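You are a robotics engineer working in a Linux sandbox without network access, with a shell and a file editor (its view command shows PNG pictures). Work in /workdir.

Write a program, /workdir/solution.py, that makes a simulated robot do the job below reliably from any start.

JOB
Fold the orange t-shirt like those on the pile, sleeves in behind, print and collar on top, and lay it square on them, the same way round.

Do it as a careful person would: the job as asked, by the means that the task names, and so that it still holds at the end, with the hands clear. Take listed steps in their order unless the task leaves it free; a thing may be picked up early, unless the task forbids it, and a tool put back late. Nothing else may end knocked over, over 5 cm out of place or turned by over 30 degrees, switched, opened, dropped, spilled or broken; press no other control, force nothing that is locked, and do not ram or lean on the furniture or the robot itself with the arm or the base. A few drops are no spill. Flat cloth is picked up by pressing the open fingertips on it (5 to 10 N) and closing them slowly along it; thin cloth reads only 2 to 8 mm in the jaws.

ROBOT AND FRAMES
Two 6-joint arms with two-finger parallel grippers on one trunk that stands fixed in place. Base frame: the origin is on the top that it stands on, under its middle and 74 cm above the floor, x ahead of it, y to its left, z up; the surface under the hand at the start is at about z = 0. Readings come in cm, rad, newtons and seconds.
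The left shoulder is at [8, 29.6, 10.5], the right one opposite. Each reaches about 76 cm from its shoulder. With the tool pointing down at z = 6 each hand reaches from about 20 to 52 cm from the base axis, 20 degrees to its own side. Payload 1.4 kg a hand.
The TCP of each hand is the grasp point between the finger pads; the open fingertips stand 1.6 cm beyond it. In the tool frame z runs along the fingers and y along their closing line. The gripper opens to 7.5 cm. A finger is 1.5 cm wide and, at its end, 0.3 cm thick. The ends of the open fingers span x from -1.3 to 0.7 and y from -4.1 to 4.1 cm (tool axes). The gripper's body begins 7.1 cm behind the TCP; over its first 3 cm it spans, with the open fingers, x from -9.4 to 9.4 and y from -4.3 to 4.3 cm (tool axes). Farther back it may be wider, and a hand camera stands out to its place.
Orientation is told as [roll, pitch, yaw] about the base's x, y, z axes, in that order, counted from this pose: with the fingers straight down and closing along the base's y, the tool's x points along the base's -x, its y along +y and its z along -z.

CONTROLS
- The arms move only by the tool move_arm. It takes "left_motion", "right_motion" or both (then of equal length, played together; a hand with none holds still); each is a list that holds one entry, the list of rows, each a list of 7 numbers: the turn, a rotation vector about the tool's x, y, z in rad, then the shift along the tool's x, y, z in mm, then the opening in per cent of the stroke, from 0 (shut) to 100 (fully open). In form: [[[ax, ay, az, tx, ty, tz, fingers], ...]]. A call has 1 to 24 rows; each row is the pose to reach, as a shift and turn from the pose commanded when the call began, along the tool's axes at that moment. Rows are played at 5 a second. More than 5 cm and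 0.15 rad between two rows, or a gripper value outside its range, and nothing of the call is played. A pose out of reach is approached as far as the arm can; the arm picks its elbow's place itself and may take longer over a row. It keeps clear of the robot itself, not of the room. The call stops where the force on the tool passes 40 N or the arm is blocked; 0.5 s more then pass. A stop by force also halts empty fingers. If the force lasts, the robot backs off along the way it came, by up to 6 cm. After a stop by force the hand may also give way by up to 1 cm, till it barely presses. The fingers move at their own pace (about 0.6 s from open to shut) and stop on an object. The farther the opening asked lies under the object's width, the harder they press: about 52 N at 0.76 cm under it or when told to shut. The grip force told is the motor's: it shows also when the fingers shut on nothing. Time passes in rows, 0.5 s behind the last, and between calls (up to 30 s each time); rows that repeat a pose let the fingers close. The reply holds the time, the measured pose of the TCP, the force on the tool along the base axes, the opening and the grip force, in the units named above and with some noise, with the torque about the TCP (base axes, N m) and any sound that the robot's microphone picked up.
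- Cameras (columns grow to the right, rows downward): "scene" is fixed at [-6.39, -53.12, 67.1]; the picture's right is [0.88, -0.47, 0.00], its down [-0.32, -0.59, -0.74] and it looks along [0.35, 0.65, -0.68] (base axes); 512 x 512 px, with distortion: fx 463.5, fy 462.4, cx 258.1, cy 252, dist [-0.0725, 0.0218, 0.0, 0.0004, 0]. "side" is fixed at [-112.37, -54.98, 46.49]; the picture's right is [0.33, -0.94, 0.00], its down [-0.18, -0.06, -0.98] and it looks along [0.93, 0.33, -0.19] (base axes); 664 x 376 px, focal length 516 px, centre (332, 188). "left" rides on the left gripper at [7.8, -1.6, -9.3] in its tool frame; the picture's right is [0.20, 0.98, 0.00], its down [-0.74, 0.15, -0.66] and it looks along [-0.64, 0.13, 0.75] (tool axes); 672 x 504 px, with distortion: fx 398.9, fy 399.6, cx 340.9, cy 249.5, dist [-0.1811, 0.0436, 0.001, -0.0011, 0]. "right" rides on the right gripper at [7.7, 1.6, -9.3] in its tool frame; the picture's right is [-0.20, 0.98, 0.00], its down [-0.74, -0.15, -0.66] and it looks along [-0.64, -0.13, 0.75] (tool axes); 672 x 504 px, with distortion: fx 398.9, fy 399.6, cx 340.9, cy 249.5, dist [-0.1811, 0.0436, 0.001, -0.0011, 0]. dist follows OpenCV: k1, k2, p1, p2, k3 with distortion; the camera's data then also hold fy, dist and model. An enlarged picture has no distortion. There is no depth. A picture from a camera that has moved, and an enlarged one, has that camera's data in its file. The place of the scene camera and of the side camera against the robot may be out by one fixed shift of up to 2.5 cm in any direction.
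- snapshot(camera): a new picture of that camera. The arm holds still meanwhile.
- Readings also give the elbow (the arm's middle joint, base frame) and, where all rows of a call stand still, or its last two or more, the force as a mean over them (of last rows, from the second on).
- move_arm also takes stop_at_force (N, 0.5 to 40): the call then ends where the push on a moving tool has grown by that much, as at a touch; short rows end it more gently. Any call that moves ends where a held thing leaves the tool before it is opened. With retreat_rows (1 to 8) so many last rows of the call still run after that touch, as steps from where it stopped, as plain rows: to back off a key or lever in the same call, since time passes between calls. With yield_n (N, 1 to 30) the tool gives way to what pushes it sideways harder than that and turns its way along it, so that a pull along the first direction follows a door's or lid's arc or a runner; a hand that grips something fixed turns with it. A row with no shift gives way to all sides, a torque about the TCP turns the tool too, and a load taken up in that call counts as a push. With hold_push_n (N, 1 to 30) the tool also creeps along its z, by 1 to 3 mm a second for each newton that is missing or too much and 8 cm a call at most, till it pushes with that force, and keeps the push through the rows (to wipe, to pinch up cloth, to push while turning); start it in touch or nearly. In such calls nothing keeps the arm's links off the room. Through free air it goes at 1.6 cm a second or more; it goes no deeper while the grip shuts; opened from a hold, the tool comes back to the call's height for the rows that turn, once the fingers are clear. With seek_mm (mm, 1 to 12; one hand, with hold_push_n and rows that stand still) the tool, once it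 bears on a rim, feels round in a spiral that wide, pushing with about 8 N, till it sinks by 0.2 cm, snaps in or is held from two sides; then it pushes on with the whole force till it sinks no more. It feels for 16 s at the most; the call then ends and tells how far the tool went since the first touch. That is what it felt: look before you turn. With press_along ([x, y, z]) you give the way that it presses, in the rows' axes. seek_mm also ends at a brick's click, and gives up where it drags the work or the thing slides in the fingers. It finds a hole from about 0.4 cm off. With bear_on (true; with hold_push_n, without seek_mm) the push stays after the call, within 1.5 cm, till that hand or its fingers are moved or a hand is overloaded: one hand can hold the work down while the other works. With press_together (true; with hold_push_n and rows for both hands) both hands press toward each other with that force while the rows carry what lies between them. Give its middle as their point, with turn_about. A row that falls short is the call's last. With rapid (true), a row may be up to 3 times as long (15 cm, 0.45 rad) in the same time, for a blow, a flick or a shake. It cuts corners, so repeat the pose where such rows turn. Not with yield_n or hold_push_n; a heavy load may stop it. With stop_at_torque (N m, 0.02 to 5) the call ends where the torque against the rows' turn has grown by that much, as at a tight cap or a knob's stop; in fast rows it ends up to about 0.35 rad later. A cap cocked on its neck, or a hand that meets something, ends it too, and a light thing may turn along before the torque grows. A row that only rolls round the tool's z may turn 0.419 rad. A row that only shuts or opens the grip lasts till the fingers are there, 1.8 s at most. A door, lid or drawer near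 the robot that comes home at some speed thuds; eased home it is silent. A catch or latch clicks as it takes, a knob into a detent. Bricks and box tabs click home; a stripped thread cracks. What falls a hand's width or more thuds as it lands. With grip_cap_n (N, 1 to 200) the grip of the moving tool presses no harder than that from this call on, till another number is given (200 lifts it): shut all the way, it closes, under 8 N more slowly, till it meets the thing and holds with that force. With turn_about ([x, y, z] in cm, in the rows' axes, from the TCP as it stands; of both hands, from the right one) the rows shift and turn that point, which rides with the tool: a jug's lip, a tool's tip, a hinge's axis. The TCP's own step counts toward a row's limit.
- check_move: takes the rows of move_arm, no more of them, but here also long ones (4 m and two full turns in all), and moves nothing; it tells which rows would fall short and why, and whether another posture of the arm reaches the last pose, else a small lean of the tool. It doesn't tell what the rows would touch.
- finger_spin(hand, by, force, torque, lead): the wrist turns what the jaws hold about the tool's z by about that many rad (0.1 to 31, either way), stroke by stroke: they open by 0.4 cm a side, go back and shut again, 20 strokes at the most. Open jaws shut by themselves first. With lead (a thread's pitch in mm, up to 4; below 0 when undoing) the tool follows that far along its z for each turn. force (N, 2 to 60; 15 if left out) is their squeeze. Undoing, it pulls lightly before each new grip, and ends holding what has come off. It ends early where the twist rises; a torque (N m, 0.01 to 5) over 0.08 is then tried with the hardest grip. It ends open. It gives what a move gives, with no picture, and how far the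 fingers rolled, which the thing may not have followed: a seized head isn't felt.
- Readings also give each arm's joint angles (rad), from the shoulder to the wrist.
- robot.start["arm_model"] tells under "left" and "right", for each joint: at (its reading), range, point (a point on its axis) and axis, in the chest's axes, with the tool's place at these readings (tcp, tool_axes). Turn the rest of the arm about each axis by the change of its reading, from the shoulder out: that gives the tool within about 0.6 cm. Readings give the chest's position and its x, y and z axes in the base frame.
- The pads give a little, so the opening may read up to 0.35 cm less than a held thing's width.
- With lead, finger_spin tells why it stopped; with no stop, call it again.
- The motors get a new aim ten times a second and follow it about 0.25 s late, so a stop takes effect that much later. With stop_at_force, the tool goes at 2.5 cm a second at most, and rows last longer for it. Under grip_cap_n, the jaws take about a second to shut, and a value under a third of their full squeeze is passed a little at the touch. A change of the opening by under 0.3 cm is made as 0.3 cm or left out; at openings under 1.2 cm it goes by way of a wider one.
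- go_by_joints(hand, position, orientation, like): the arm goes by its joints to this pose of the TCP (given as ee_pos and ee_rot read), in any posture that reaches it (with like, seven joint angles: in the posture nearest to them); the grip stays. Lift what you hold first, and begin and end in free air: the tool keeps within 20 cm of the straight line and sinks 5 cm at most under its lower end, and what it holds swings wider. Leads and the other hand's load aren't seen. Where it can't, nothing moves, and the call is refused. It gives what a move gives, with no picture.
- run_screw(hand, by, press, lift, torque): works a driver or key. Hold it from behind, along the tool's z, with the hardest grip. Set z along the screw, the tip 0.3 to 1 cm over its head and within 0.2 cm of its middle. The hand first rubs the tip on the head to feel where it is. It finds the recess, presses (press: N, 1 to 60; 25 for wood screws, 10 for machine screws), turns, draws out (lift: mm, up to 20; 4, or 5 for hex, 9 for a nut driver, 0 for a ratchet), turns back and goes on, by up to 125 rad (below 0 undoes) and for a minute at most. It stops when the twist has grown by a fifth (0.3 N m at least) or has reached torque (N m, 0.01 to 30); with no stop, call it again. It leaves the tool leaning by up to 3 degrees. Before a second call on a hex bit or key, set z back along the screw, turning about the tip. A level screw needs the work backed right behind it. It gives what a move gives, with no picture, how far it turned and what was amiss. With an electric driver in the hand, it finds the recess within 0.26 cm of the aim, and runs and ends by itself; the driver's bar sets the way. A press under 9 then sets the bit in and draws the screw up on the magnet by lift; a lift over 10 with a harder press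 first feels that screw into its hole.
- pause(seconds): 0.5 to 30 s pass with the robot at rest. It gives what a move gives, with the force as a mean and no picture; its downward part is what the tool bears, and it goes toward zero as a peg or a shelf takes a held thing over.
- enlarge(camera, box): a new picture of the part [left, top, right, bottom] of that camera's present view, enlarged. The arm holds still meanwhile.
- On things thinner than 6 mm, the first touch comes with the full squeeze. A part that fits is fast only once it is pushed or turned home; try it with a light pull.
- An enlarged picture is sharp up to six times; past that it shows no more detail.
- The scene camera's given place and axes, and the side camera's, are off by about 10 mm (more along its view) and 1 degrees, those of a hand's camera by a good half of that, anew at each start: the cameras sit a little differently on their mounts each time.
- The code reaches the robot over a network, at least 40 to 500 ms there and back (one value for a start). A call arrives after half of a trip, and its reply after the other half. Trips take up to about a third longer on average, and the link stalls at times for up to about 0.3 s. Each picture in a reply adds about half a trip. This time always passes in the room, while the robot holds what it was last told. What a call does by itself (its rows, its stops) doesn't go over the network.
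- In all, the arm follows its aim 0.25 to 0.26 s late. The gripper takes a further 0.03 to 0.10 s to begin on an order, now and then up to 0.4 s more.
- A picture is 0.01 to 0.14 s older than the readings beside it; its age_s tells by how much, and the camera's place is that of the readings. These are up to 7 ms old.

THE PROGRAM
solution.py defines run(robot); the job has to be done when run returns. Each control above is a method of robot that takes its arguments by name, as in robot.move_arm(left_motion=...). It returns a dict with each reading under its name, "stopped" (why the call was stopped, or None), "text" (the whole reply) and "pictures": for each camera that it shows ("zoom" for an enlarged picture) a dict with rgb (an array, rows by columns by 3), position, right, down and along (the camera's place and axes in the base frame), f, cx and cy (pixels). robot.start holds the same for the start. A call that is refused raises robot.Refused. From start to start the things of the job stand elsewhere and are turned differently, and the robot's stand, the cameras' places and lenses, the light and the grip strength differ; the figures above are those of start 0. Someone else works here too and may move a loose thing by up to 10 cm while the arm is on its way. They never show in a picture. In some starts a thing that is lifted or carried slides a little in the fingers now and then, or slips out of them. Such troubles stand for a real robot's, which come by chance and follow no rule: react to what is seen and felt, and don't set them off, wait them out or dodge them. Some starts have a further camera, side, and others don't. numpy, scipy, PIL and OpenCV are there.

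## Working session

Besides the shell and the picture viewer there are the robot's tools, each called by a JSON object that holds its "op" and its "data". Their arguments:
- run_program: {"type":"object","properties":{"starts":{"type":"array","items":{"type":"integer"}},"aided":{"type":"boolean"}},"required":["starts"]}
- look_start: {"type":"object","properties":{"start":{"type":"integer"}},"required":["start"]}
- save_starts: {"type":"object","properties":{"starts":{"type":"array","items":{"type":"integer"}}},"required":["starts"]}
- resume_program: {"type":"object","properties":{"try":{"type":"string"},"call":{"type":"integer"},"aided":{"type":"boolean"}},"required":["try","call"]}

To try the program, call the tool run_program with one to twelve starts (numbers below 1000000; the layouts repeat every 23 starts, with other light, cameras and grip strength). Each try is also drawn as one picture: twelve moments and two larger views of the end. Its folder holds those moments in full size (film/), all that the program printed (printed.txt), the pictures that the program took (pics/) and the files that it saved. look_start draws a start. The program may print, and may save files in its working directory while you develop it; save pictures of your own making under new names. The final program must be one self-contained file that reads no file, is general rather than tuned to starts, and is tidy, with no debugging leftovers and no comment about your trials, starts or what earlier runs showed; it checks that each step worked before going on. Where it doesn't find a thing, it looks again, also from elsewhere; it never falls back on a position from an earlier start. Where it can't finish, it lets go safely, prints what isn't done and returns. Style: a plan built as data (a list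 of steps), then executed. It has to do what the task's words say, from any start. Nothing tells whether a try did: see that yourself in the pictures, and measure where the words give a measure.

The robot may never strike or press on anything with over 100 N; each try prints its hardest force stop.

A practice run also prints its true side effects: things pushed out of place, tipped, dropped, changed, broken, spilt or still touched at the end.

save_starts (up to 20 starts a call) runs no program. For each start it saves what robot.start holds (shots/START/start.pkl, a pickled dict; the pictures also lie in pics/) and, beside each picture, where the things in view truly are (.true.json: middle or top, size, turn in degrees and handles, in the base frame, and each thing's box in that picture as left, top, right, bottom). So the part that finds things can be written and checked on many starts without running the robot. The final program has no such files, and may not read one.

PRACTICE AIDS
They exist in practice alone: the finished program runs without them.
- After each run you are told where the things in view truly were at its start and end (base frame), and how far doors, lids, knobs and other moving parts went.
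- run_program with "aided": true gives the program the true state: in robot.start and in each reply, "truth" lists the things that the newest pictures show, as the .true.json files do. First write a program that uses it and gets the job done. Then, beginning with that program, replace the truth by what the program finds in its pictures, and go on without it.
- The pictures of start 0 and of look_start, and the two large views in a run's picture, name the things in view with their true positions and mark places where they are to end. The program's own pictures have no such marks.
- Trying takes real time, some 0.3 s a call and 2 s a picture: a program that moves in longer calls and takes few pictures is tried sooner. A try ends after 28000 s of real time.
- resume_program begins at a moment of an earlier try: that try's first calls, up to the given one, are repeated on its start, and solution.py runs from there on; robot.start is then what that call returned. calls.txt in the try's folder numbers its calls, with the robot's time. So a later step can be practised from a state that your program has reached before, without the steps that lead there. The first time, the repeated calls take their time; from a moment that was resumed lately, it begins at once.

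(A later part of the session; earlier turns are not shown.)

```bash
cd /workdir && ls && ls runs | tail -20 && wc -l src/*.py
```

```text
an1.py
build.sh
cache
cal0.py
dry.py
dry2.py
ed.py
fake.py
k0.py
k1.py
lg.py
lib.py
maps.py
mont.py
outl.py
pics
probe_samples.pkl
rooms.py
runs
sfm1.py
sfm2.py
sfm3.py
sfm4.py
sfm5.py
shots
sim.py
solution.py
src
src_v1
src_v2
src_v3
start0
t1.py
t10.py
t11.py
t12.py
t13.py
t14.py
t15.py
t16.py
t17.py
t18.py
t19.py
t2.py
t3.py
t4.py
t5.py
t6.py
t7.py
t8.py
t9.py
tk.py
tl.py
tr.py
tv.py
v
026_start2
027_start2
028_start2
029_start2
030_start2
031_start2
032_start2
033_start2
034_start0
034_start1
034_start10
034_start13
034_start16
034_start19
034_start2
034_start3
034_start4
034_start5
034_start6
034_start9
    72 src/base0.py
     1 src/cfg.py
    74 src/dev.py
   137 src/dev2.py
    22 src/e1.py
    13 src/e10.py
    18 src/e11.py
    17 src/e12.py
    46 src/e13.py
    24 src/e14.py
    26 src/e15.py
    23 src/e16.py
    18 src/e17.py
    49 src/e2.py
    95 src/e3.py
   147 src/e4.py
   104 src/e5.py
    66 src/e6.py
    49 src/e7.py
    55 src/e8.py
    35 src/e9.py
    49 src/e_common.py
    78 src/kin0.py
    74 src/old_p3.py
   172 src/p1_body.py
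   268 src/p2_motion.py
   115 src/p3_pictures.py
   135 src/p4_survey.py
   326 src/p5_eyes.py
   165 src/p6_shape.py
   208 src/p7_grip.py
   125 src/p8_moves.py
   114 src/p9_places.py
   237 src/pa_steps.py
    56 src/pb_plan.py
  3213 total
```

```bash
cd /workdir && for s in 0 1 2 3; do echo "=== $s"; cat runs/034_start$s/brief.txt | cut -c1-220; done
```

```text
=== 0
LOOK 0 @66 t=79 real=106 cpu=14 area 370 print 0 views 2
   pile [ 39.6 -42.4] -54.5 [21.8 21.3] 4.0 true ([40.2, -42.7], -52.0) ([40.2, -43.0], -54.0)
SURVEY [(45, 47.5), (133, 22.5), (-135, 22.0), (-45, 98.0)] right 10 [54.8 -3.5] -148 -1 left 16 [ 59.8 -16.8] 144 1
  > lay_out/string_out [ 52.2 -22.5] -146 -1 48.0 0.0 cost 0.5 after 0 R[ 22.5 -22.7]
  !! A move had to be broken off: there is no clear way for the arms.
LOOK 1 @70 t=85 real=118 cpu=18 area 371 print 0 views 2
  > lay_out/string_out [ 52.3 -22.8] -145 -1 48.0 0.0 cost 0.5 after 0 R[ 22.3 -22.9]
   widths 0.3
LOOK 2 @91 t=121 real=274 cpu=23 area 584 print 0 views 4
  > lay_out/string_out [26.2 24.9] -175 1 48.0 0.0 cost 0.6 after 0 L[28.   8.1]
   widths 0.24
LOOK 3 @105 t=146 real=390 cpu=25 area 648 print 0 views 2
  > lay_out/stretch [15.  -9.8] -67 1 29.0 cost 0.7 after 0 L[26.1 24.1] R[ 27.7 -18.8]
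   widths 0.3 0.36
LOOK 4 @117 t=168 real=511 cpu=27 area 795 print 0 views 2
  > lay_out/stretch [9.5 5.2] -115 1 40.0 cost 11.5 after 0 L[7.6 7.5] R[41.6 -5.9]
   widths 0.27 0.24
LOOK 5 @131 t=193 real=651 cpu=30 area 1506 print 0 views 2
  > lay_out/stretch [ 12.  -13.7] 107 -1 40.0 cost 1.3 after 24 R[ 27.4 -29.3] L[45.8 10.2]
   widths 0.24 0.3
LOOK 6 @149 t=224 real=778 cpu=34 area 1425 print 12 views 4
  > lay_out/lay_by_side [ 31.  -19.3] -13 1 24.0 cost 1.7 after 4 R[ 47.6 -19. ] L[37.  14.6]
   widths 0.3 0.33
LOOK 7 @163 t=251 real=904 cpu=37 area 1156 print 42 views 2
  > side_lay/lay_by_side [54.8 -3.5] -148 -1 22.301816897282826 cost 8.2 after 0 L[ 14.2 -16. ] R[ 47.4 -25.5]
   widths 0.27 0.3
LOOK 8 @182 t=288 real=1209 cpu=39 area 1208 print 0 views 4
  > lay_out/stretch [ 56.3 -16.9] -119 -1 40.0 cost 7.8 after 5 L[20.3  1.5] R[44.   7.6]
   widths 0.24 0.36
LOOK 9 @196 t=316 real=1353 cpu=42 area 1345 print 0 views 2
  > lay_out/stretch [ 12.  -13.5] 107 -1 40.0 cost 0.7 after 16 R[ 48.1 -32.1] L[18.4 -0.3]
#202 work move real=1372 t=324.3 L4(18.5,-0.6,0.5) e(0.1,-0.3,1.3) F(0.0,-0.9,2.6) w4.5 R4(49.0,-31.5,0.4) e(1.0,0.5,1.5) F(0.4,-0.7,1.5) w4.5 stopped in row 4 (right hand): the force on the tool passed its limit at 40 N
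  !! A move had to be broken off: stopped in row 4 (right hand): the force on the tool passed its limit at 40 N (the readings are from after the stop); the commanded pose is now the measured one.
LOOK 10 @208 t=332 real=1400 cpu=44 area 1347 print 0 views 2
  > lay_out/string_out [26.1 25.5] 4 -1 48.0 0.0 cost 0.7 after 20 L[30.4 12.9]
   widths 0.27
LOOK 11 @226 t=358 real=1508 cpu=47 area 647 print 0 views 4
  > lay_out/string_out [ 52.2 -22.5] -147 -1 48.0 0.0 cost 0.4 after 0 R[ 31.1 -21.1]
   widths 0.3
LOOK 12 @240 t=382 real=1625 cpu=49 area 620 print 0 views 2
  > lay_out/stretch [ 14.4 -11.3] 109 -1 29.0 cost 0.6 after 0 R[ 53.6 -22.3] L[19.7 10.8]
   widths 0.24 0.24
LOOK 13 @257 t=408 real=1731 cpu=52 area 1137 print 0 views 4
  > lay_out/stretch [ 35.7 -27. ] 13 1 40.0 cost 5.9 after 0 R[ 22.4 -32.9] L[ 43.8 -12.6]
   widths 0.3 0.36
LOOK 14 @271 t=432 real=1880 cpu=54 area 1108 print 0 views 2
  > lay_out/stretch [ 12.3 -13.8] 108 -1 40.0 cost 0.7 after 0 R[ 51.3 -23.1] L[26.9 12. ]
   widths 0.27 0.33
LOOK 15 @285 t=457 real=2013 cpu=56 area 1160 print 0 views 2
  > side_lay/lay_by_side [54.8 -3.5] -148 -1 22.301816897282826 cost 2.2 after 0 L[8.9 7.7] R[41.6  5.8]
   widths 0.21 0.27
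#297 work move real=2179 t=488.8 L1(59.4,-12.4,1.6) e(1.2,-1.0,0.4) F(0.6,0.2,-0.5) w2.49 R1(25.0,-21.0,1.8) e(0.8,0.2,0.6) F(0.6,-0.4,0.6) w2.55  left hand out of reach, approached as far as the arm can: row 1 (row 1: t
  !! A move had to be broken off: a pose was out of reach.
LOOK 16 @307 t=500 real=2210 cpu=59 area 1286 print 77 views 4
ENOUGH
=== 1
LOOK 0 @68 t=89 real=121 cpu=16 area 364 print 0 views 2
   pile [-19.6 -19.2] -105.0 [23.1 20.7] 4.0 true ([-19.2, -19.8], -105.0) ([-19.3, -19.3], -107.0)
SURVEY [(-43, 49.5), (45, 61.0), (135, 21.5), (-135, 59.0)] right 9 [56.4 26.6] -128 -1 left 6 [55.5 -0.5] 137 1
  > lay_out/string_out [32.1 -8.9] -9 1 48.0 0.0 cost 0.9 after 0 L[ 8.7 12. ]
   widths 0.31
LOOK 1 @82 t=117 real=267 cpu=17 area 528 print 0 views 2
  > lay_out/string_out [30.8 -9. ] -10 1 48.0 0.0 cost 0.3 after 0 L[40.  28.1]
   widths 0.22
LOOK 2 @96 t=142 real=385 cpu=19 area 622 print 0 views 2
  > lay_out/stretch [17.6 18.3] 81 -1 29.0 cost 0.3 after 0 R[30.9 -9.3] L[35.8 35.3]
   widths 0.31 0.48
LOOK 3 @113 t=168 real=515 cpu=23 area 872 print 34 views 4
  > lay_out/stretch [55.2 -0.2] 47 1 40.0 cost 1.2 after 0 R[14.8 -3.7] L[47.3 21.3]
   widths 0.28 0.36
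LOOK 4 @127 t=192 real=644 cpu=26 area 1462 print 42 views 2
  > side_lay/lay_by_side [55.5 -0.5] 137 1 23.571668632985116 cost 1.4 after 0 R[ 38.6 -15.3] L[19.4 14.8]
   widths 0.39 0.2
LOOK 5 @140 t=222 real=790 cpu=28 area 1340 print 0 views 2
  > lay_out/stretch [55.4 -0.1] -134 -1 40.0 cost 0.6 after 0 L[30.7 33.8] R[23.6 -5.3]
   widths 0.36 0.39
LOOK 6 @153 t=248 real=937 cpu=31 area 1172 print 40 views 2
  > lay_out/stretch [51.3 20.7] -47 -1 40.0 cost 2.1 after 0 L[40.1 32.8] R[28.2  1.7]
   widths 0.28 0.25
LOOK 7 @167 t=274 real=1196 cpu=33 area 1277 print 0 views 2
  > lay_out/string_out [31.8 -8.6] -9 1 48.0 0.0 cost 0.7 after 0 L[15.7  9.2]
   widths 0.28
LOOK 8 @180 t=299 real=1306 cpu=34 area 650 print 0 views 2
  > lay_out/string_out [30.8 -8.9] -190 -1 48.0 0.0 cost 0.3 after 0 L[40.5 35.6]
   widths 0.22
LOOK 9 @193 t=324 real=1434 cpu=36 area 648 print 2 views 2
  > lay_out/stretch [18.9 18.2] 78 -1 29.0 cost 0.3 after 0 R[31.4 -8.8] L[37.4 33.4]
   widths 0.34 0.39
LOOK 10 @205 t=349 real=1569 cpu=38 area 1036 print 0 views 2
  > lay_out/stretch [55.4  0.4] -133 -1 40.0 cost 1.2 after 0 L[40.3 38.6] R[39.3 -2.1]
   widths 0.25 0.28
LOOK 11 @223 t=377 real=1687 cpu=40 area 1652 print 0 views 4
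  > lay_out/stretch [55.5  0.7] 48 1 40.0 cost 2.0 after 38 R[ 41.9 -13.8] L[17.4 12.5]
   widths 0.36 0.31
LOOK 12 @237 t=405 real=1822 cpu=44 area 1364 print 22 views 2
  > lay_out/string_out [31.8 -8.8] 170 -1 48.0 0.0 cost 0.3 after 12 L[41.3 36.1]
   widths 0.22
LOOK 13 @251 t=432 real=1921 cpu=45 area 529 print 0 views 2
  > side_lay/lay_by_side [55.5 -0.5] 137 1 23.571668632985116 cost 1.6 after 0 R[30.3 -7.5] L[30.2 27.6]
   widths 0.36 0.34
LOOK 14 @265 t=466 real=2121 cpu=48 area 732 print 4 views 2
  > lay_out/stretch [50.7 21.4] -46 -1 40.0 cost 1.2 after 0 L[35.9 33.3] R[43.6  0.4]
   widths 0.59 0.25
LOOK 15 @279 t=491 real=2239 cpu=50 area 840 print 0 views 2
ENOUGH
=== 2
LOOK 0 @66 t=94 real=116 cpu=14 area 359 print 0 views 2
   pile [ 23.2 -52.1] -106.0 [22.5 20.6] 4.0 true ([23.3, -51.9], -107.0) ([23.2, -51.6], -109.0)
SURVEY [(2, 61.0), (91, 36.5), (180, 9.0), (-89, 84.0)] right 7 [32.  23.2] -100 1 left 6 [ 33.2 -22.6] 103 -1
  > lay_out/string_out [38.  33.7] -2 -1 48.0 0.0 cost 0.3 after 0 L[ 13.6 -14.6]
   widths 0.18
LOOK 1 @84 t=124 real=249 cpu=17 area 577 print 23 views 4
  > lay_out/string_out [37.4 21.6] -176 1 48.0 0.0 cost 0.4 after 0 R[34.5 -8.8]
   widths 0.22
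LOOK 2 @98 t=151 real=374 cpu=19 area 702 print 25 views 2
  > side_lay/lay_by_side [32.  23.2] -100 1 22.968269857270148 cost 1.4 after 1 L[40.4 21.3] R[ 53.  -13.1]
   widths 0.33 0.37
LOOK 3 @112 t=181 real=521 cpu=21 area 1251 print 0 views 2
  > lay_out/stretch [10.9 -1.2] -79 1 40.0 cost 18.9 after 0 L[ 15.9 -17.8] R[ 50.  -10.4]
   widths 0.22 0.3
LOOK 4 @126 t=211 real=677 cpu=24 area 1285 print 0 views 2
  > side_lay/lay_by_side [32.  23.2] -100 1 22.968269857270148 cost 1.2 after 1 L[ 8.7 13.8] R[ 15.7 -17.8]
   widths 0.52 0.33
LOOK 5 @140 t=244 real=839 cpu=26 area 916 print 0 views 2
  > lay_out/stretch [12.1 -0.7] -86 1 40.0 cost 0.8 after 0 L[24.6 25.6] R[48.1 -0.2]
   widths 0.22 0.26
LOOK 6 @154 t=272 real=966 cpu=28 area 1020 print 1 views 2
  > side_lay/lay_by_side [32.  23.2] -100 1 22.968269857270148 cost 1.5 after 1 L[10.7 17.1] R[ 12.8 -17.2]
   widths 0.44 0.3
LOOK 7 @168 t=305 real=1267 cpu=31 area 928 print 0 views 2
  > lay_out/stretch [10.5 -0.8] -82 1 40.0 cost 15.6 after 0 L[ 14.4 -14.8] R[43.8 -3.1]
   widths 0.26 0.26
LOOK 8 @186 t=337 real=1403 cpu=34 area 1288 print 36 views 4
  > side_lay/lay_by_side [ 33.2 -22.6] 103 -1 22.968269857270148 cost 3.8 after 0 R[ 48.8 -10.4] L[ 16.3 -17.1]
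   widths 0.33 0.26
LOOK 9 @205 t=381 real=1613 cpu=36 area 1086 print 14 views 4
  > side_lay/lay_by_side [ 33.2 -22.6] 103 -1 22.968269857270148 cost 0.9 after 0 R[ 23.2 -22.1] L[15.5 10.6]
   widths 0.37 0.44
LOOK 10 @222 t=418 real=1772 cpu=39 area 945 print 0 views 4
  > side_lay/lay_by_side [ 33.2 -22.6] 103 -1 22.968269857270148 cost 0.6 after 0 R[ 44.3 -12.8] L[33.6 18.6]
   widths 0.3 0.33
LOOK 11 @240 t=452 real=1903 cpu=41 area 1184 print 0 views 4
  > lay_out/stretch [10.8 -1.1] 99 -1 40.0 cost 3.1 after 0 R[14.3 11.5] L[47.  14.4]
   widths 0.26 0.33
LOOK 12 @258 t=486 real=2046 cpu=45 area 1356 print 0 views 4
  > side_lay/lay_by_side [ 33.2 -22.6] 103 -1 22.968269857270148 cost 8.4 after 0 R[10.4 15.6] L[44.  22.1]
   widths 0.22 0.3
LOOK 13 @276 t=525 real=2199 cpu=48 area 1249 print 0 views 4
  > lay_out/stretch [10.9 -2.4] -77 1 40.0 cost 0.9 after 26 L[14.6 13.8] R[ 23.6 -24. ]
   widths 0.44 0.44
LOOK 14 @289 t=554 real=2302 cpu=53 area 1366 print 0 views 2
ENOUGH
=== 3
LOOK 0 @66 t=89 real=117 cpu=15 area 343 print 0 views 2
   pile [ 42.9 -30.8] -38.5 [21.7 21.6] 3.0 true ([42.2, -31.5], -37.0) ([41.6, -30.8], -39.0)
SURVEY [(45, 48.5), (135, 21.5), (-134, 22.0), (-46, 98.5)] right 32 [53.1 -0.9] -154 -1 left 24 [ 18.7 -18.3] 33 1
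  > lay_out/string_out [24.5 29.8] -177 1 48.0 0.0 cost 0.6 after 0 R[ 22.4 -22.1]
   widths 0.28
#78 work move real=252 t=114.8 R7(24.2,27.7,4.8) e(0.0,-0.2,1.1) F(-1.5,-7.8,-0.1) w0.24  right hand out of reach, approached as far as the arm can: row 7 (row 7: the arm would meet the robot's body; short by 0.7 cm and 
  !! A move had to be broken off: a pose was out of reach.
#81 work move real=272 t=117.6 R4(23.4,27.4,4.6) e(2.4,1.2,-7.5) F(3.5,13.5,1.2) w2.44  right hand out of reach, approached as far as the arm can: row 1 (row 1: the arm would meet the other arm; short by 0.3 cm and 0.0 r
LOOK 1 @88 t=128 real=302 cpu=18 area 555 print 0 views 4
  > lay_out/string_out [25.  29.4] 0 -1 48.0 0.0 cost 2.4 after 0 L[24.8 30.8]
   widths 0.36
LOOK 2 @102 t=158 real=458 cpu=21 area 493 print 0 views 2
  > lay_out/string_out [24.2 30.2] 3 -1 48.0 0.0 cost 0.8 after 0 R[ 18.1 -10.6]
   widths 0.22
LOOK 3 @116 t=185 real=582 cpu=22 area 673 print 8 views 2
  > lay_out/stretch [14.2 -5.6] -64 1 29.0 cost 0.8 after 0 L[23.6 29.1] R[ 29.  -18.1]
   widths 0.4 0.22
LOOK 4 @129 t=209 real=697 cpu=24 area 1030 print 17 views 2
  > lay_out/stretch [15.9 21.1] 39 -1 40.0 cost 1.6 after 0 R[ 26.4 -27.1] L[42.8 -9.2]
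   widths 0.28 0.4
LOOK 5 @148 t=242 real=839 cpu=28 area 1193 print 0 views 4
  > lay_out/stretch [ 12.5 -11. ] 122 -1 40.0 cost 44.0 after 1 R[ 4.7 15.2] L[48.3 11.9]
   widths 0.48 0.24
LOOK 6 @170 t=283 real=1062 cpu=32 area 821 print 0 views 6
  > lay_out/string_out [24.9 29.2] 0 -1 48.0 0.0 cost 0.3 after 8 L[37.2 14. ]
   widths 0.28
LOOK 7 @184 t=314 real=1248 cpu=38 area 652 print 0 views 2
  > lay_out/string_out [24.9 29.5] 2 -1 48.0 0.0 cost 0.4 after 0 R[ 36.  -13.9]
   widths 0.48
#196 work move real=1387 t=335.9 R4(22.3,27.0,4.7) e(0.2,0.6,-6.0) F(1.2,-0.3,-3.2) w2.44  right hand out of reach, approached as far as the arm can: row 3 (row 3: the arm would meet the other arm; short by 2.0 cm and 0.
  !! A move had to be broken off: a pose was out of reach.
#199 work move real=1393 t=338.7 R4(21.8,26.6,4.1) e(2.0,1.6,-8.3) F(2.5,9.4,0.0) w2.44  right hand out of reach, approached as far as the arm can: row 1 (row 1: the arm would meet the other arm; short by 1.1 cm and 0.0 
LOOK 8 @206 t=350 real=1408 cpu=40 area 513 print 0 views 4
  > lay_out/string_out [24.8 29.8] 2 -1 48.0 0.0 cost 0.4 after 0 R[23.9 -6.4]
   widths 0.26
#218 work move real=1517 t=372.8 R4(23.3,28.4,3.7) e(1.8,2.0,-7.3) F(1.7,9.4,0.1) w2.46  right hand out of reach, approached as far as the arm can: row 1 (row 1: the arm would meet the other arm; short by 0.4 cm and 0.0 
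  !! A move had to be broken off: a pose was out of reach.
#221 work move real=1523 t=375.6 R4(22.9,27.9,3.0) e(2.6,1.3,-8.1) F(2.0,11.2,0.2) w2.46  right hand out of reach, approached as far as the arm can: row 1 (row 1: the arm would meet the other arm; short by 1.3 cm and 0.0
#223 look9 move real=1540 t=378.3 L12(-3.1,51.2,24.6) e(-29.6,38.1,0.8) F(-2.4,0.8,3.1) w7.44 R12(25.5,26.1,3.9) e(7.7,25.6,-36.0) F(2.4,14.1,0.9) w2.96  left hand out of reach, approached as far as the arm can: row 1 (r
LOOK 9 @231 t=389 real=1577 cpu=43 area 582 print 0 views 4
  > lay_out/string_out [24.3 29.6] 183 1 48.0 0.0 cost 0.5 after 0 R[ 25.7 -13.3]
   widths 0.28
#240 work move real=1617 t=401.3 R24(26.3,-11.0,9.0) e(0.7,-22.7,-11.0) F(1.0,-1.7,-1.9) w0.28  right hand out of reach, approached as far as the arm can: row 3 (row 3: the arm would meet the other arm; short by 3.8 cm a
  !! A move had to be broken off: a pose was out of reach.
#243 work move real=1631 t=404.0 R4(26.3,-11.0,9.0) e(0.3,0.1,-8.7) F(-2.8,-2.1,-1.2) w2.46  right hand out of reach, approached as far as the arm can: row 1 (row 1: the arm would meet the other arm; short by 2.7 cm and 
LOOK 10 @246 t=408 real=1636 cpu=44 area 591 print 0 views 2
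  > lay_out/string_out [24.8 29.9] 1 -1 48.0 0.0 cost 0.5 after 0 R[ 26.5 -14.1]
   widths 0.24
#257 work move real=1725 t=428.5 R7(25.0,16.7,16.6) e(0.5,-11.3,12.9) F(-0.3,-12.2,-6.4) w0.24  right hand out of reach, approached as far as the arm can: row 2 (row 2: the arm would meet the other arm; short by 2.0 cm a
  !! A move had to be broken off: a pose was out of reach.
LOOK 11 @268 t=445 real=1776 cpu=47 area 472 print 0 views 4
  > lay_out/string_out [24.7 29.9] 182 1 48.0 0.0 cost 0.9 after 0 R[ 22.5 -18.7]
   widths 0.5
LOOK 12 @285 t=484 real=1972 cpu=51 area 561 print 0 views 2
  > lay_out/stretch [15.9 -4.8] 122 -1 29.0 cost 0.3 after 2 R[ 30.2 -13.8] L[31.9 23.1]
   widths 0.38 0.22
LOOK 13 @298 t=508 real=2072 cpu=53 area 1031 print 55 views 2
  > lay_out/stretch [46.  14.4] 127 1 40.0 cost 1.7 after 2 R[ 26.7 -21.6] L[ 3.9 14.4]
   widths 0.22 0.2
LOOK 14 @316 t=541 real=2214 cpu=56 area 1124 print 0 views 4
ENOUGH
```

```bash
cd /workdir && cat src/p6_shape.py src/p7_grip.py
```

```text
# ---------------------------------------------------------------- the shirt's shape
# Points of the shirt are given as (out from its middle line, up from its hem).

HEM_CORNER, ARMPIT, CUFF_END, SLEEVE_END, NECK = np.array(
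    [[16.5, 0.0], [16.5, 28.3], [20.6, 27.2], [26.6, 36.0], [5.5, 47.0]])
HALF_PATTERN = np.array([[0.0, 0.0], HEM_CORNER, ARMPIT, CUFF_END, SLEEVE_END, [15.5, 42.6], NECK, [0.0, 46.2]])
LENGTH = NECK[1]


def mirrored(points):
    return np.array(points, float) * [-1, 1]


def box(width, low, high):
    """Points all over a rectangle that lies along the middle line."""
    return np.array([[out, up] for out in np.linspace(-width / 2, width / 2, 2 + int(width / 9))
                     for up in np.linspace(low, high, 2 + int((high - low) / 4))])


def along_edges(corners):
    """Points a cm apart along an open polygon, and its outward normals there."""
    points, normals = [], []
    for start, end in zip(corners, corners[1:]):
        count = round(np.linalg.norm(end - start))
        points += [start + (end - start) * (step + 0.5) / count for step in range(count)]
        normals += [unit(end - start)[::-1] * [1, -1]] * count
    return np.array(points), np.array(normals)


PATTERN, PATTERN_NORMALS = (np.concatenate([half, half[::-1] * [-1, 1]]) for half in along_edges(HALF_PATTERN))


class Placement:
    """Where the shirt's own axes lie on the table; `sense` tells on which side "out" is."""

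    def __init__(self, origin, collar, sense):
        self.origin, self.collar, self.sense = np.asarray(origin, float), collar, sense
        self.axes = np.stack([heading(collar - sense * np.pi / 2), heading(collar)], -2)

    def on_table(self, points):
        points = np.asarray(points, float)
        return (self.origin[..., None, :] if points.ndim > 1 else self.origin) + points @ self.axes

    def on_shirt(self, points):
        return (points[..., :2] - self.origin) @ self.axes.T


def agreement(shirt, placement, chosen, tolerance):
    """How well the chosen points of the pattern lie on the shirt's rim: up to 1, and under 0 off the cloth."""
    grid = shirt.grid
    cells = np.clip(np.rint((placement.on_table(PATTERN[chosen]) - grid.corner) / grid.cell), 0, len(shirt.depth) - 1)
    cells = tuple(np.moveaxis(cells.astype(int), -1, 0))
    facing = (shirt.outward[cells] * (PATTERN_NORMALS[chosen] @ placement.axes)).sum(-1)
    depth = shirt.depth[cells]
    return np.exp(-0.5 * (depth / tolerance) ** 2) * np.maximum(facing, 0) ** 3 - np.clip(-0.4 - depth / 5, 0, 1)


def fit_pattern(shirt, weights, tolerance=1.3):
    """The placements in which the weighted part of the pattern fits the rim, as (score, placement)."""
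    chosen = weights > 0
    pivot, random = np.average(PATTERN, 0, weights), np.random.default_rng(0)

    def placed(poses):
        turned = Placement(np.zeros(2), poses[..., 2], poses[..., 3]).on_table(pivot)
        return Placement(poses[..., :2] - turned, poses[..., 2], poses[..., 3])

    def score(poses, tolerance):
        return agreement(shirt, placed(poses), chosen, tolerance) @ weights[chosen] / weights.sum()

    rim = shirt.rim[::int(1.3 / shirt.grid.cell)]
    poses = np.concatenate([np.c_[rim + Placement((0, 0), collar, sense).on_table(pivot - anchor),
                                  np.tile([collar, sense], (len(rim), 1))]
                            for anchor in (HEM_CORNER, ARMPIT) for sense in (1, -1)
                            for collar in np.radians(np.arange(-180, 180, 6))])
    poses, fits = poses[np.argsort(-score(poses, 2.0))[:400]], []
    while len(poses) and len(fits) < 6:
        best = poses[0]
        poses = poses[(np.linalg.norm(poses[:, :2] - best[:2], axis=1) + 20 * np.abs(wrap(poses[:, 2] - best[2])) > 8)
                      | (poses[:, 3] != best[3])]
        for spread in np.geomspace(1.2, 0.08, 9):
            tries = best + spread * random.normal(size=(100, 4)) * [1, 1, 0.06, 0] * (np.arange(100) > 0)[:, None]
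            best = tries[score(tries, tolerance).argmax()]
        fits.append((score(best, tolerance), placed(best)))
    return sorted(fits, key=lambda fit: -fit[0])


SIDE_WEIGHTS = (PATTERN[:, 0] > 8.0) * np.where(PATTERN[:, 0] > 16.6, 1.5, 1.0)
CORNERS = np.array([[-0.5, 0.0], [0.5, 0.0], [0.5, 1.0], [-0.5, 1.0]])
FREE_WEIGHTS = 1.0 * (PATTERN[:, 0] > -7.0)


def side_ends(shirt, side):
    """The hem corner and the sleeve's end of the side at positive "out"."""
    return [shirt.tip(side.on_table(corner), way @ side.axes)
            for corner, way in ((HEM_CORNER, [1.0, -1.0]), (SLEEVE_END, [1.0, 0.2]))]


class Form:
    """A stage of the folding as it was measured: its axes, its size and the points to take it by."""

    def __init__(self, shape, size, handles):
        self.shape, self.size, self.handles = shape, size, handles


def as_half_open(shirt, width):
    """The shirt if it lies flat on its face with one side folded in; its size is the fold's "out" at both ends."""
    score, side = fit_pattern(shirt, FREE_WEIGHTS)[0]
    shape = Placement(side.origin, side.collar, -side.sense)
    out, up = shape.on_shirt(shirt.rim).T
    on_fold = (out > 3) & (up > 4) & (up < 39)
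    if score < 0.66 or on_fold.sum() < 20 or shirt.print_area > 2.5:
        return None
    line = np.polyfit(up[on_fold], out[on_fold], 1)
    folds = np.polyval(line, [HEM_CORNER[1], SLEEVE_END[1]])
    if np.abs(out - np.polyval(line, up))[on_fold].max() > 1.5 or np.abs(folds - width / 2).max() > 2.2:
        return None
    return Form(shape, folds, side_ends(shirt, side))


def as_rectangle(shirt, like, size, tolerance):
    """The placement and the size of the shirt if it is a rectangle of about some size."""
    shape, seen = shirt.rectangle(like)
    beyond = np.abs(shape.on_shirt(shirt.rim) - [0, seen[1] / 2]) - seen / 2
    if (np.abs(seen - size) > tolerance).any() or shirt.area < 0.88 * seen.prod() or beyond.max() > 2.2:
        return None, None
    return shape, seen


def as_strip(shirt, like, width):
    """The shirt if both its sides are folded in, to be taken by its shoulders."""
    shape, size = as_rectangle(shirt, like, [width, LENGTH - 0.7], [2.5, 2.5])
    if not shape or shirt.print_area > 6.0:
        return None
    return Form(shape, size, [shirt.nearest(shape.on_table([sign * (size[0] / 2 + 0.5), size[1] - 1.2])) for sign in (-1, 1)])


def as_packet(shirt, like, size):
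    """The shirt if it is folded up with its print on top, to be taken at both sides near its collar."""
    shape, size = as_rectangle(shirt, like, size, [2.5, 2.8])
    emblem = shirt.emblem()
    if not shape or emblem is None or (np.abs(shape.on_shirt(emblem) - [0, 0.3 * size[1]]) > [2.5, 4.0]).any():
        return None
    return Form(shape, size, [shirt.nearest(shape.on_table([sign * (size[0] / 2 + 1.0), size[1] - 4.3])) for sign in (1, -1)])


def as_stacked(stack, pile, packet, emblem):
    """The packet, known by its size and its emblem's place, if the outline of the pile shows it lying there.

    Its handles are its corners."""
    seen, rim = stack.emblem(), stack.rim[::4]
    if seen is None:
        return None

    def misfits(pose):
        top = Pile(pose[:2], pose[2], packet, pile.top)
        return np.r_[np.minimum(top.distance(rim), pile.distance(rim)) * 0.25,
                     pose[:2] + emblem @ top.axes - seen, 4.0 * (pose[2] - pile.collar)]

    fit = optimize.least_squares(misfits, [*(seen - emblem @ pile.axes), pile.collar], loss="soft_l1", f_scale=0.4)
    if np.abs(fit.fun[:-3]).max() > 0.25 * 3.5 or np.linalg.norm(fit.fun[-3:-1]) > 3.0:
        return None
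    shape = Placement(fit.x[:2] - packet[1] / 2 * heading(fit.x[2]), fit.x[2], -1)
    return Form(shape, packet, shape.on_table(CORNERS * packet))


# ---------------------------------------------------------------- handling cloth

def stop(place, height, turn=0.0, lean=(0.0, 0.0), give=0.3, speed=15.0):
    """A point on the fingertips' path.

    The tool has turned about the vertical by `turn` and its fingers lean by the level vector `lean`.
    The hands may stray by about `give` cm together, and they get there at `speed` cm/s."""
    return np.array([*place[:2], height, turn, *lean, give, speed])


def upright(axes):
    """The tool's axes with the fingers swung straight down."""
    swing = unit(np.cross(axes[:, 2], -UP) + 1e-9) * np.arccos(np.clip(-axes[2, 2], -1, 1))
    return Rotation.from_rotvec(swing).as_matrix() @ axes


class Route:
    """Joint angles that take one or both hands along paths of stops, clear of the room and each other."""

    def __init__(self, room, paths, starts, axes):
        self.room, self.hands = room, list(paths)
        stops = np.stack([[stop(tip[:2], tip[2])] + list(paths[hand])
                          for hand in paths for tip in tip_of(hand, starts[hand])[:1]], 1)
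        steps = np.diff(stops, axis=0)
        counts = np.maximum(np.linalg.norm(steps[..., :3], axis=-1) / 6, np.abs(steps[..., 3]) / 0.3).max(1).astype(int) + 1
        stages = np.array([start + step * (index + 1) / count
                           for start, step, count in zip(stops, steps, counts) for index in range(count)])
        self.aims, self.speeds = stages[..., :3], np.repeat(stops[1:, 0, 7], counts)
        self.give = np.minimum(stages[:, 0, 6:7], [99.0, 99.0, 1.5])
        leans = Rotation.from_rotvec(np.cross(at_height(stages[..., 4:6], 0.0), UP).reshape(-1, 3)).as_matrix()
        self.wishes = leans.reshape(len(stages), -1, 3, 3) @ spin(2, stages[..., 3]) @ [axes[hand] for hand in paths]
        first = np.array([starts[hand] for hand in paths])
        yaws = np.unwrap(bearing(np.concatenate([stops[:1], stages])[..., :2] - [ARM_BASE[hand] for hand in paths]), axis=0)
        joints = np.tile(first, (len(stages), 1, 1))
        joints[..., 0] += yaws[1:] - yaws[0]
        joints[..., 5] = np.clip(joints[..., 5] + yaws[1:] - yaws[0] - stages[..., 3], -1.9, 1.9)
        joints = self.improve(first, joints)
        self.ways = {hand: joints[:, index] for index, hand in enumerate(paths)}
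        position, turn, leeway = self.measure(joints)
        self.cost = (self.misfits(joints) ** 2).sum(-1).mean() / 10
        self.possible = leeway.min() > -0.8 and np.abs(position).max() < 3.5

    def measure(self, joints):
        """For each stage: the misses in position and in turn, both weighted, and the leeways in cm."""
        tips, balls, turn, leeway = [], [], [], []
        for index, hand in enumerate(self.hands):
            own = joints[..., index, :]
            tip, axes = tip_of(hand, own)
            tips.append(tip)
            balls.append(balls_of(hand, own, 1.0))
            turn += [3.0 * (axes - self.wishes[:, index])[..., 1], 2.0 * (axes - self.wishes[:, index])[..., 2]]
            leeway += [self.room.leeway(balls[-1]),
                       50 * (np.minimum(own - JOINT_LOW[hand] - [0, 0, 0.4, 0, 0, 0], JOINT_HIGH[hand] - own) - 0.07)]
        misses = [tip - self.aims[:, index] for index, tip in enumerate(tips)]
        position = [miss / self.give for miss in misses]
        if len(tips) == 2:
            span = np.linalg.norm(self.aims[:, 0] - self.aims[:, 1], axis=-1)
            position += [(misses[0] - misses[1]) / self.give,
                         (np.linalg.norm(tips[0] - tips[1], axis=-1) - span)[..., None] / 0.2]
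            leeway += [gaps(own, RADII, other, RADII) - 2.0 for own, other in (balls, balls[::-1])]
        return [np.concatenate(part, -1) for part in (position, turn, leeway)]

    def misfits(self, joints):
        position, turn, leeway = self.measure(joints)
        return np.concatenate([position, turn, 2.0 * soft_excess(0.7 - leeway, 0.6)], -1)

    def improve(self, first, joints):
        """Damped Gauss-Newton steps on the misfits and on the joints' motion from stage to stage."""
        count, size = len(joints), first.size
        probes = 1e-4 * np.eye(size + 1, size, -1).reshape(-1, 1, *first.shape)
        weights = np.tile(4.0 * TRAVEL_WEIGHTS, len(first))
        motion = np.kron(np.eye(count) - np.eye(count, k=-1), np.diag(weights))
        for damping in np.geomspace(10, 300, 28):
            misfits = self.misfits(joints + probes)
            slopes = np.swapaxes(misfits[1:] - misfits[0], 0, 1) / 1e-4
            moved = (np.diff(joints, axis=0, prepend=first[None]).reshape(count, size) * weights).ravel()
            matrix = linalg.block_diag(*(slopes @ np.swapaxes(slopes, 1, 2) + damping * np.eye(size)))
            step = np.linalg.solve(matrix + motion.T @ motion, (slopes @ misfits[0][..., None]).ravel() + moved @ motion)
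            step = step.reshape(joints.shape)
            joints = joints - step / np.maximum(np.abs(step).max(-1, keepdims=True) * np.sqrt(damping), 1)
        return joints


class Grip:
    """A pinch at the cloth's edge that takes in `bite` cm of it, and the path to take it along."""

    def __init__(self, edge, inward, path, bite=2.8, slack=0.3, opening=4.0, height=0.0, tilt=0.0):
        self.inward, self.path, self.slack, self.opening = unit(inward), path, slack, opening
        self.height, self.tilt, self.advance = height, tilt, 0.35 * opening * (height < 1.0)
        self.point = edge + (bite - opening / 2) * self.inward

    def postures(self, hand, room, half_turn):
        """Ways to set both fingertips down, as joint angles high, low, down and shut, with their costs."""
        turns, leans = (values.ravel() for values in np.meshgrid(np.linspace(-1, 1, 5), np.radians(np.arange(-48, 49, 4))))
        yaws = bearing(self.inward) + turns * self.slack + (half_turn - 0.5) * np.pi
        axes = (spin(2, yaws) @ spin(0, (1 - 2 * half_turn) * self.tilt) @ spin(1, leans) @ TOOL_DOWN)[:, None]
        tips = at_height(self.point + np.outer([0, 0, self.advance], self.inward), self.height + np.array([4.0, 0, 0]))
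        joints, slack = joints_for(hand, tips - FINGER_BEYOND * axes[..., 2], axes)
        good = (slack.min(1) > 0.07) & (self.height > 1.0 or room.clearance(self.point - self.opening / 2 * self.inward) > 1.0)
        joints = np.clip([[2.2, -1.2, 0], *np.eye(3)] @ joints[good], JOINT_LOW[hand] + 0.07, JOINT_HIGH[hand] - 0.07)
        crowding = room.crowding(balls_of(hand, joints[:, ::2], self.opening)).max(-1, initial=0)
        path = np.array([stop(self.point, 0.0)] + self.path)
        yaws = np.unwrap(bearing(path[:, :2] - ARM_BASE[hand]))
        rolls = joints[:, 2, 5:] + yaws - yaws[0] - path[:, 3]
        cost = (2.0 * leans[good] ** 2 + 0.4 * turns[good] ** 2 + 1.5 * crowding
                + (0.05 * rolls ** 2 + 2.0 * np.maximum(np.abs(rolls) - 1.6, 0) ** 2).max(1, initial=0))
        best = [index for index in np.argsort(cost) if crowding[index] < 0.8][:60]
        return joints[best], cost[best]


def pinch_choices(room, grips):
    """For grips given by hand, the best postures for each way round of the tools, as (cost, postures by hand)."""
    for pair in itertools.product(*([grip.postures(hand, room, half) for half in (0, 1)] for hand, grip in grips.items())):
        ways, costs = zip(*pair)
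        cost = costs[0]
        if len(grips) == 2:
            first, second = (balls_of(hand, way[:, ::2], grips[hand].opening) for hand, way in zip(grips, ways))
            crowding = arms_crowding(first[:, None], second[None], 4.0).max(-1, initial=0)
            cost = np.where(crowding < 4.0, costs[0][:, None] + costs[1] + 0.15 * crowding, np.inf)
        if np.isfinite(cost).any():
            picks = np.unravel_index(cost.argmin(), cost.shape)
            yield cost.min(), {hand: way[pick] for hand, way, pick in zip(grips, ways, picks)}


class Move:
    """The best way to take one of several sets of grips, each given by hand, along their paths."""

    def __init__(self, room, options, tries=4):
        choices = sorted(((cost, postures, grips) for grips in options for cost, postures in pinch_choices(room, grips)),
                         key=lambda choice: choice[0])
        self.cost = np.inf
        for cost, postures, grips in choices[:tries]:
            if np.isfinite(self.cost) and cost > choices[0][0] + 0.4:
                break
            route = Route(room, {hand: grip.path for hand, grip in grips.items()},
                          {hand: way[3] + (way[1] - way[2]) / 2 for hand, way in postures.items()},
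                          {hand: upright(pose_of(hand, way[3])[1]) for hand, way in postures.items()})
            if route.possible and cost + route.cost < self.cost:
                self.cost, self.grips, self.postures, self.route = cost + route.cost, grips, postures, route
        if not np.isfinite(self.cost):
            raise Failure("the arms do not reach or have no room for the move")


def possible(room, options):
    """The move for some sets of grips, if there is one."""
    try:
        return Move(room, options)
    except Failure:
        return None


PINCH_FORCE, EMPTY_WIDTH = 4.0, 0.08


def pinch(arms, move):
    """Press the open fingertips on the cloth, close them slowly along it and lift them a little."""
    grips, ways = move.grips, move.postures

    def pressing(hand, joints, force):
        return joints + push_offset(hand, joints, -force * UP)

    arms.travel({hand: ways[hand][0] if hand in grips else
                 arms.parking(hand, balls_of(other, np.concatenate([ways[other], move.route.ways[other]])), RADII + 4.0)
                 for hand, other in OTHER.items()}, {hand: grip.opening for hand, grip in grips.items()})
    arms.play({hand: [way[1]] for hand, way in ways.items()})
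    arms.trim(grips)
    arms.play({hand: [way[2], pressing(hand, way[2], PINCH_FORCE)] for hand, way in ways.items()}, 8.0)
    arms.play({hand: [pressing(hand, way[3], PINCH_FORCE + 2)] for hand, way in ways.items()},
              openings=dict.fromkeys(grips, 0.0), rows=7)
    arms.play({hand: [way[3], way[3] + (way[1] - way[2]) / 2] for hand, way in ways.items()})
    if min(arms.width(hand) for hand in grips) < EMPTY_WIDTH:
        raise Failure("a pinch took no cloth")


def go_along(arms, paths):
    """Take hands along paths from where they are, turned as they are."""
    route = Route(arms.room, paths, arms.joints, {hand: arms.pose(hand)[1] for hand in paths})
    arms.play(route.ways, route.speeds)


def release(arms, hands):
    """Open the fingers a little and draw them out of the cloth, backward and then up."""
    arms.play({}, openings=dict.fromkeys(hands, 2.5))
    paths = {}
    for hand in hands:
        tip, axes = arms.pose(hand)
        paths[hand] = [stop(place, place[2], give=give, speed=12)
                       for place, give in ((tip - 4 * axes[:, 2], 0.5), (tip - 5 * axes[:, 2] + 4 * UP, 2.0))]
    go_along(arms, paths)


def perform(arms, move):
    pinch(arms, move)
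    arms.play(move.route.ways, move.route.speeds)
    release(arms, move.grips)


def let_go(arms, place):
    """Lower whatever is held up toward a free place on the table, and take the hands off it."""
    tips = {hand: arms.pose(hand)[0] for hand in HANDS if arms.opening[hand] < STROKE - 0.5}
    if any(tip[2] > 10 and EMPTY_WIDTH < arms.width(hand) < 2.0 for hand, tip in tips.items()):
        shift = at_height(place, 0.0) - np.mean(list(tips.values()), 0)
        go_along(arms, {hand: [stop(tip + 0.7 * shift, 0.8 * tip[2], give=4), stop(tip + shift, 8.0, give=4)]
                        for hand, tip in tips.items()})
    if tips:
        release(arms, tips)
```

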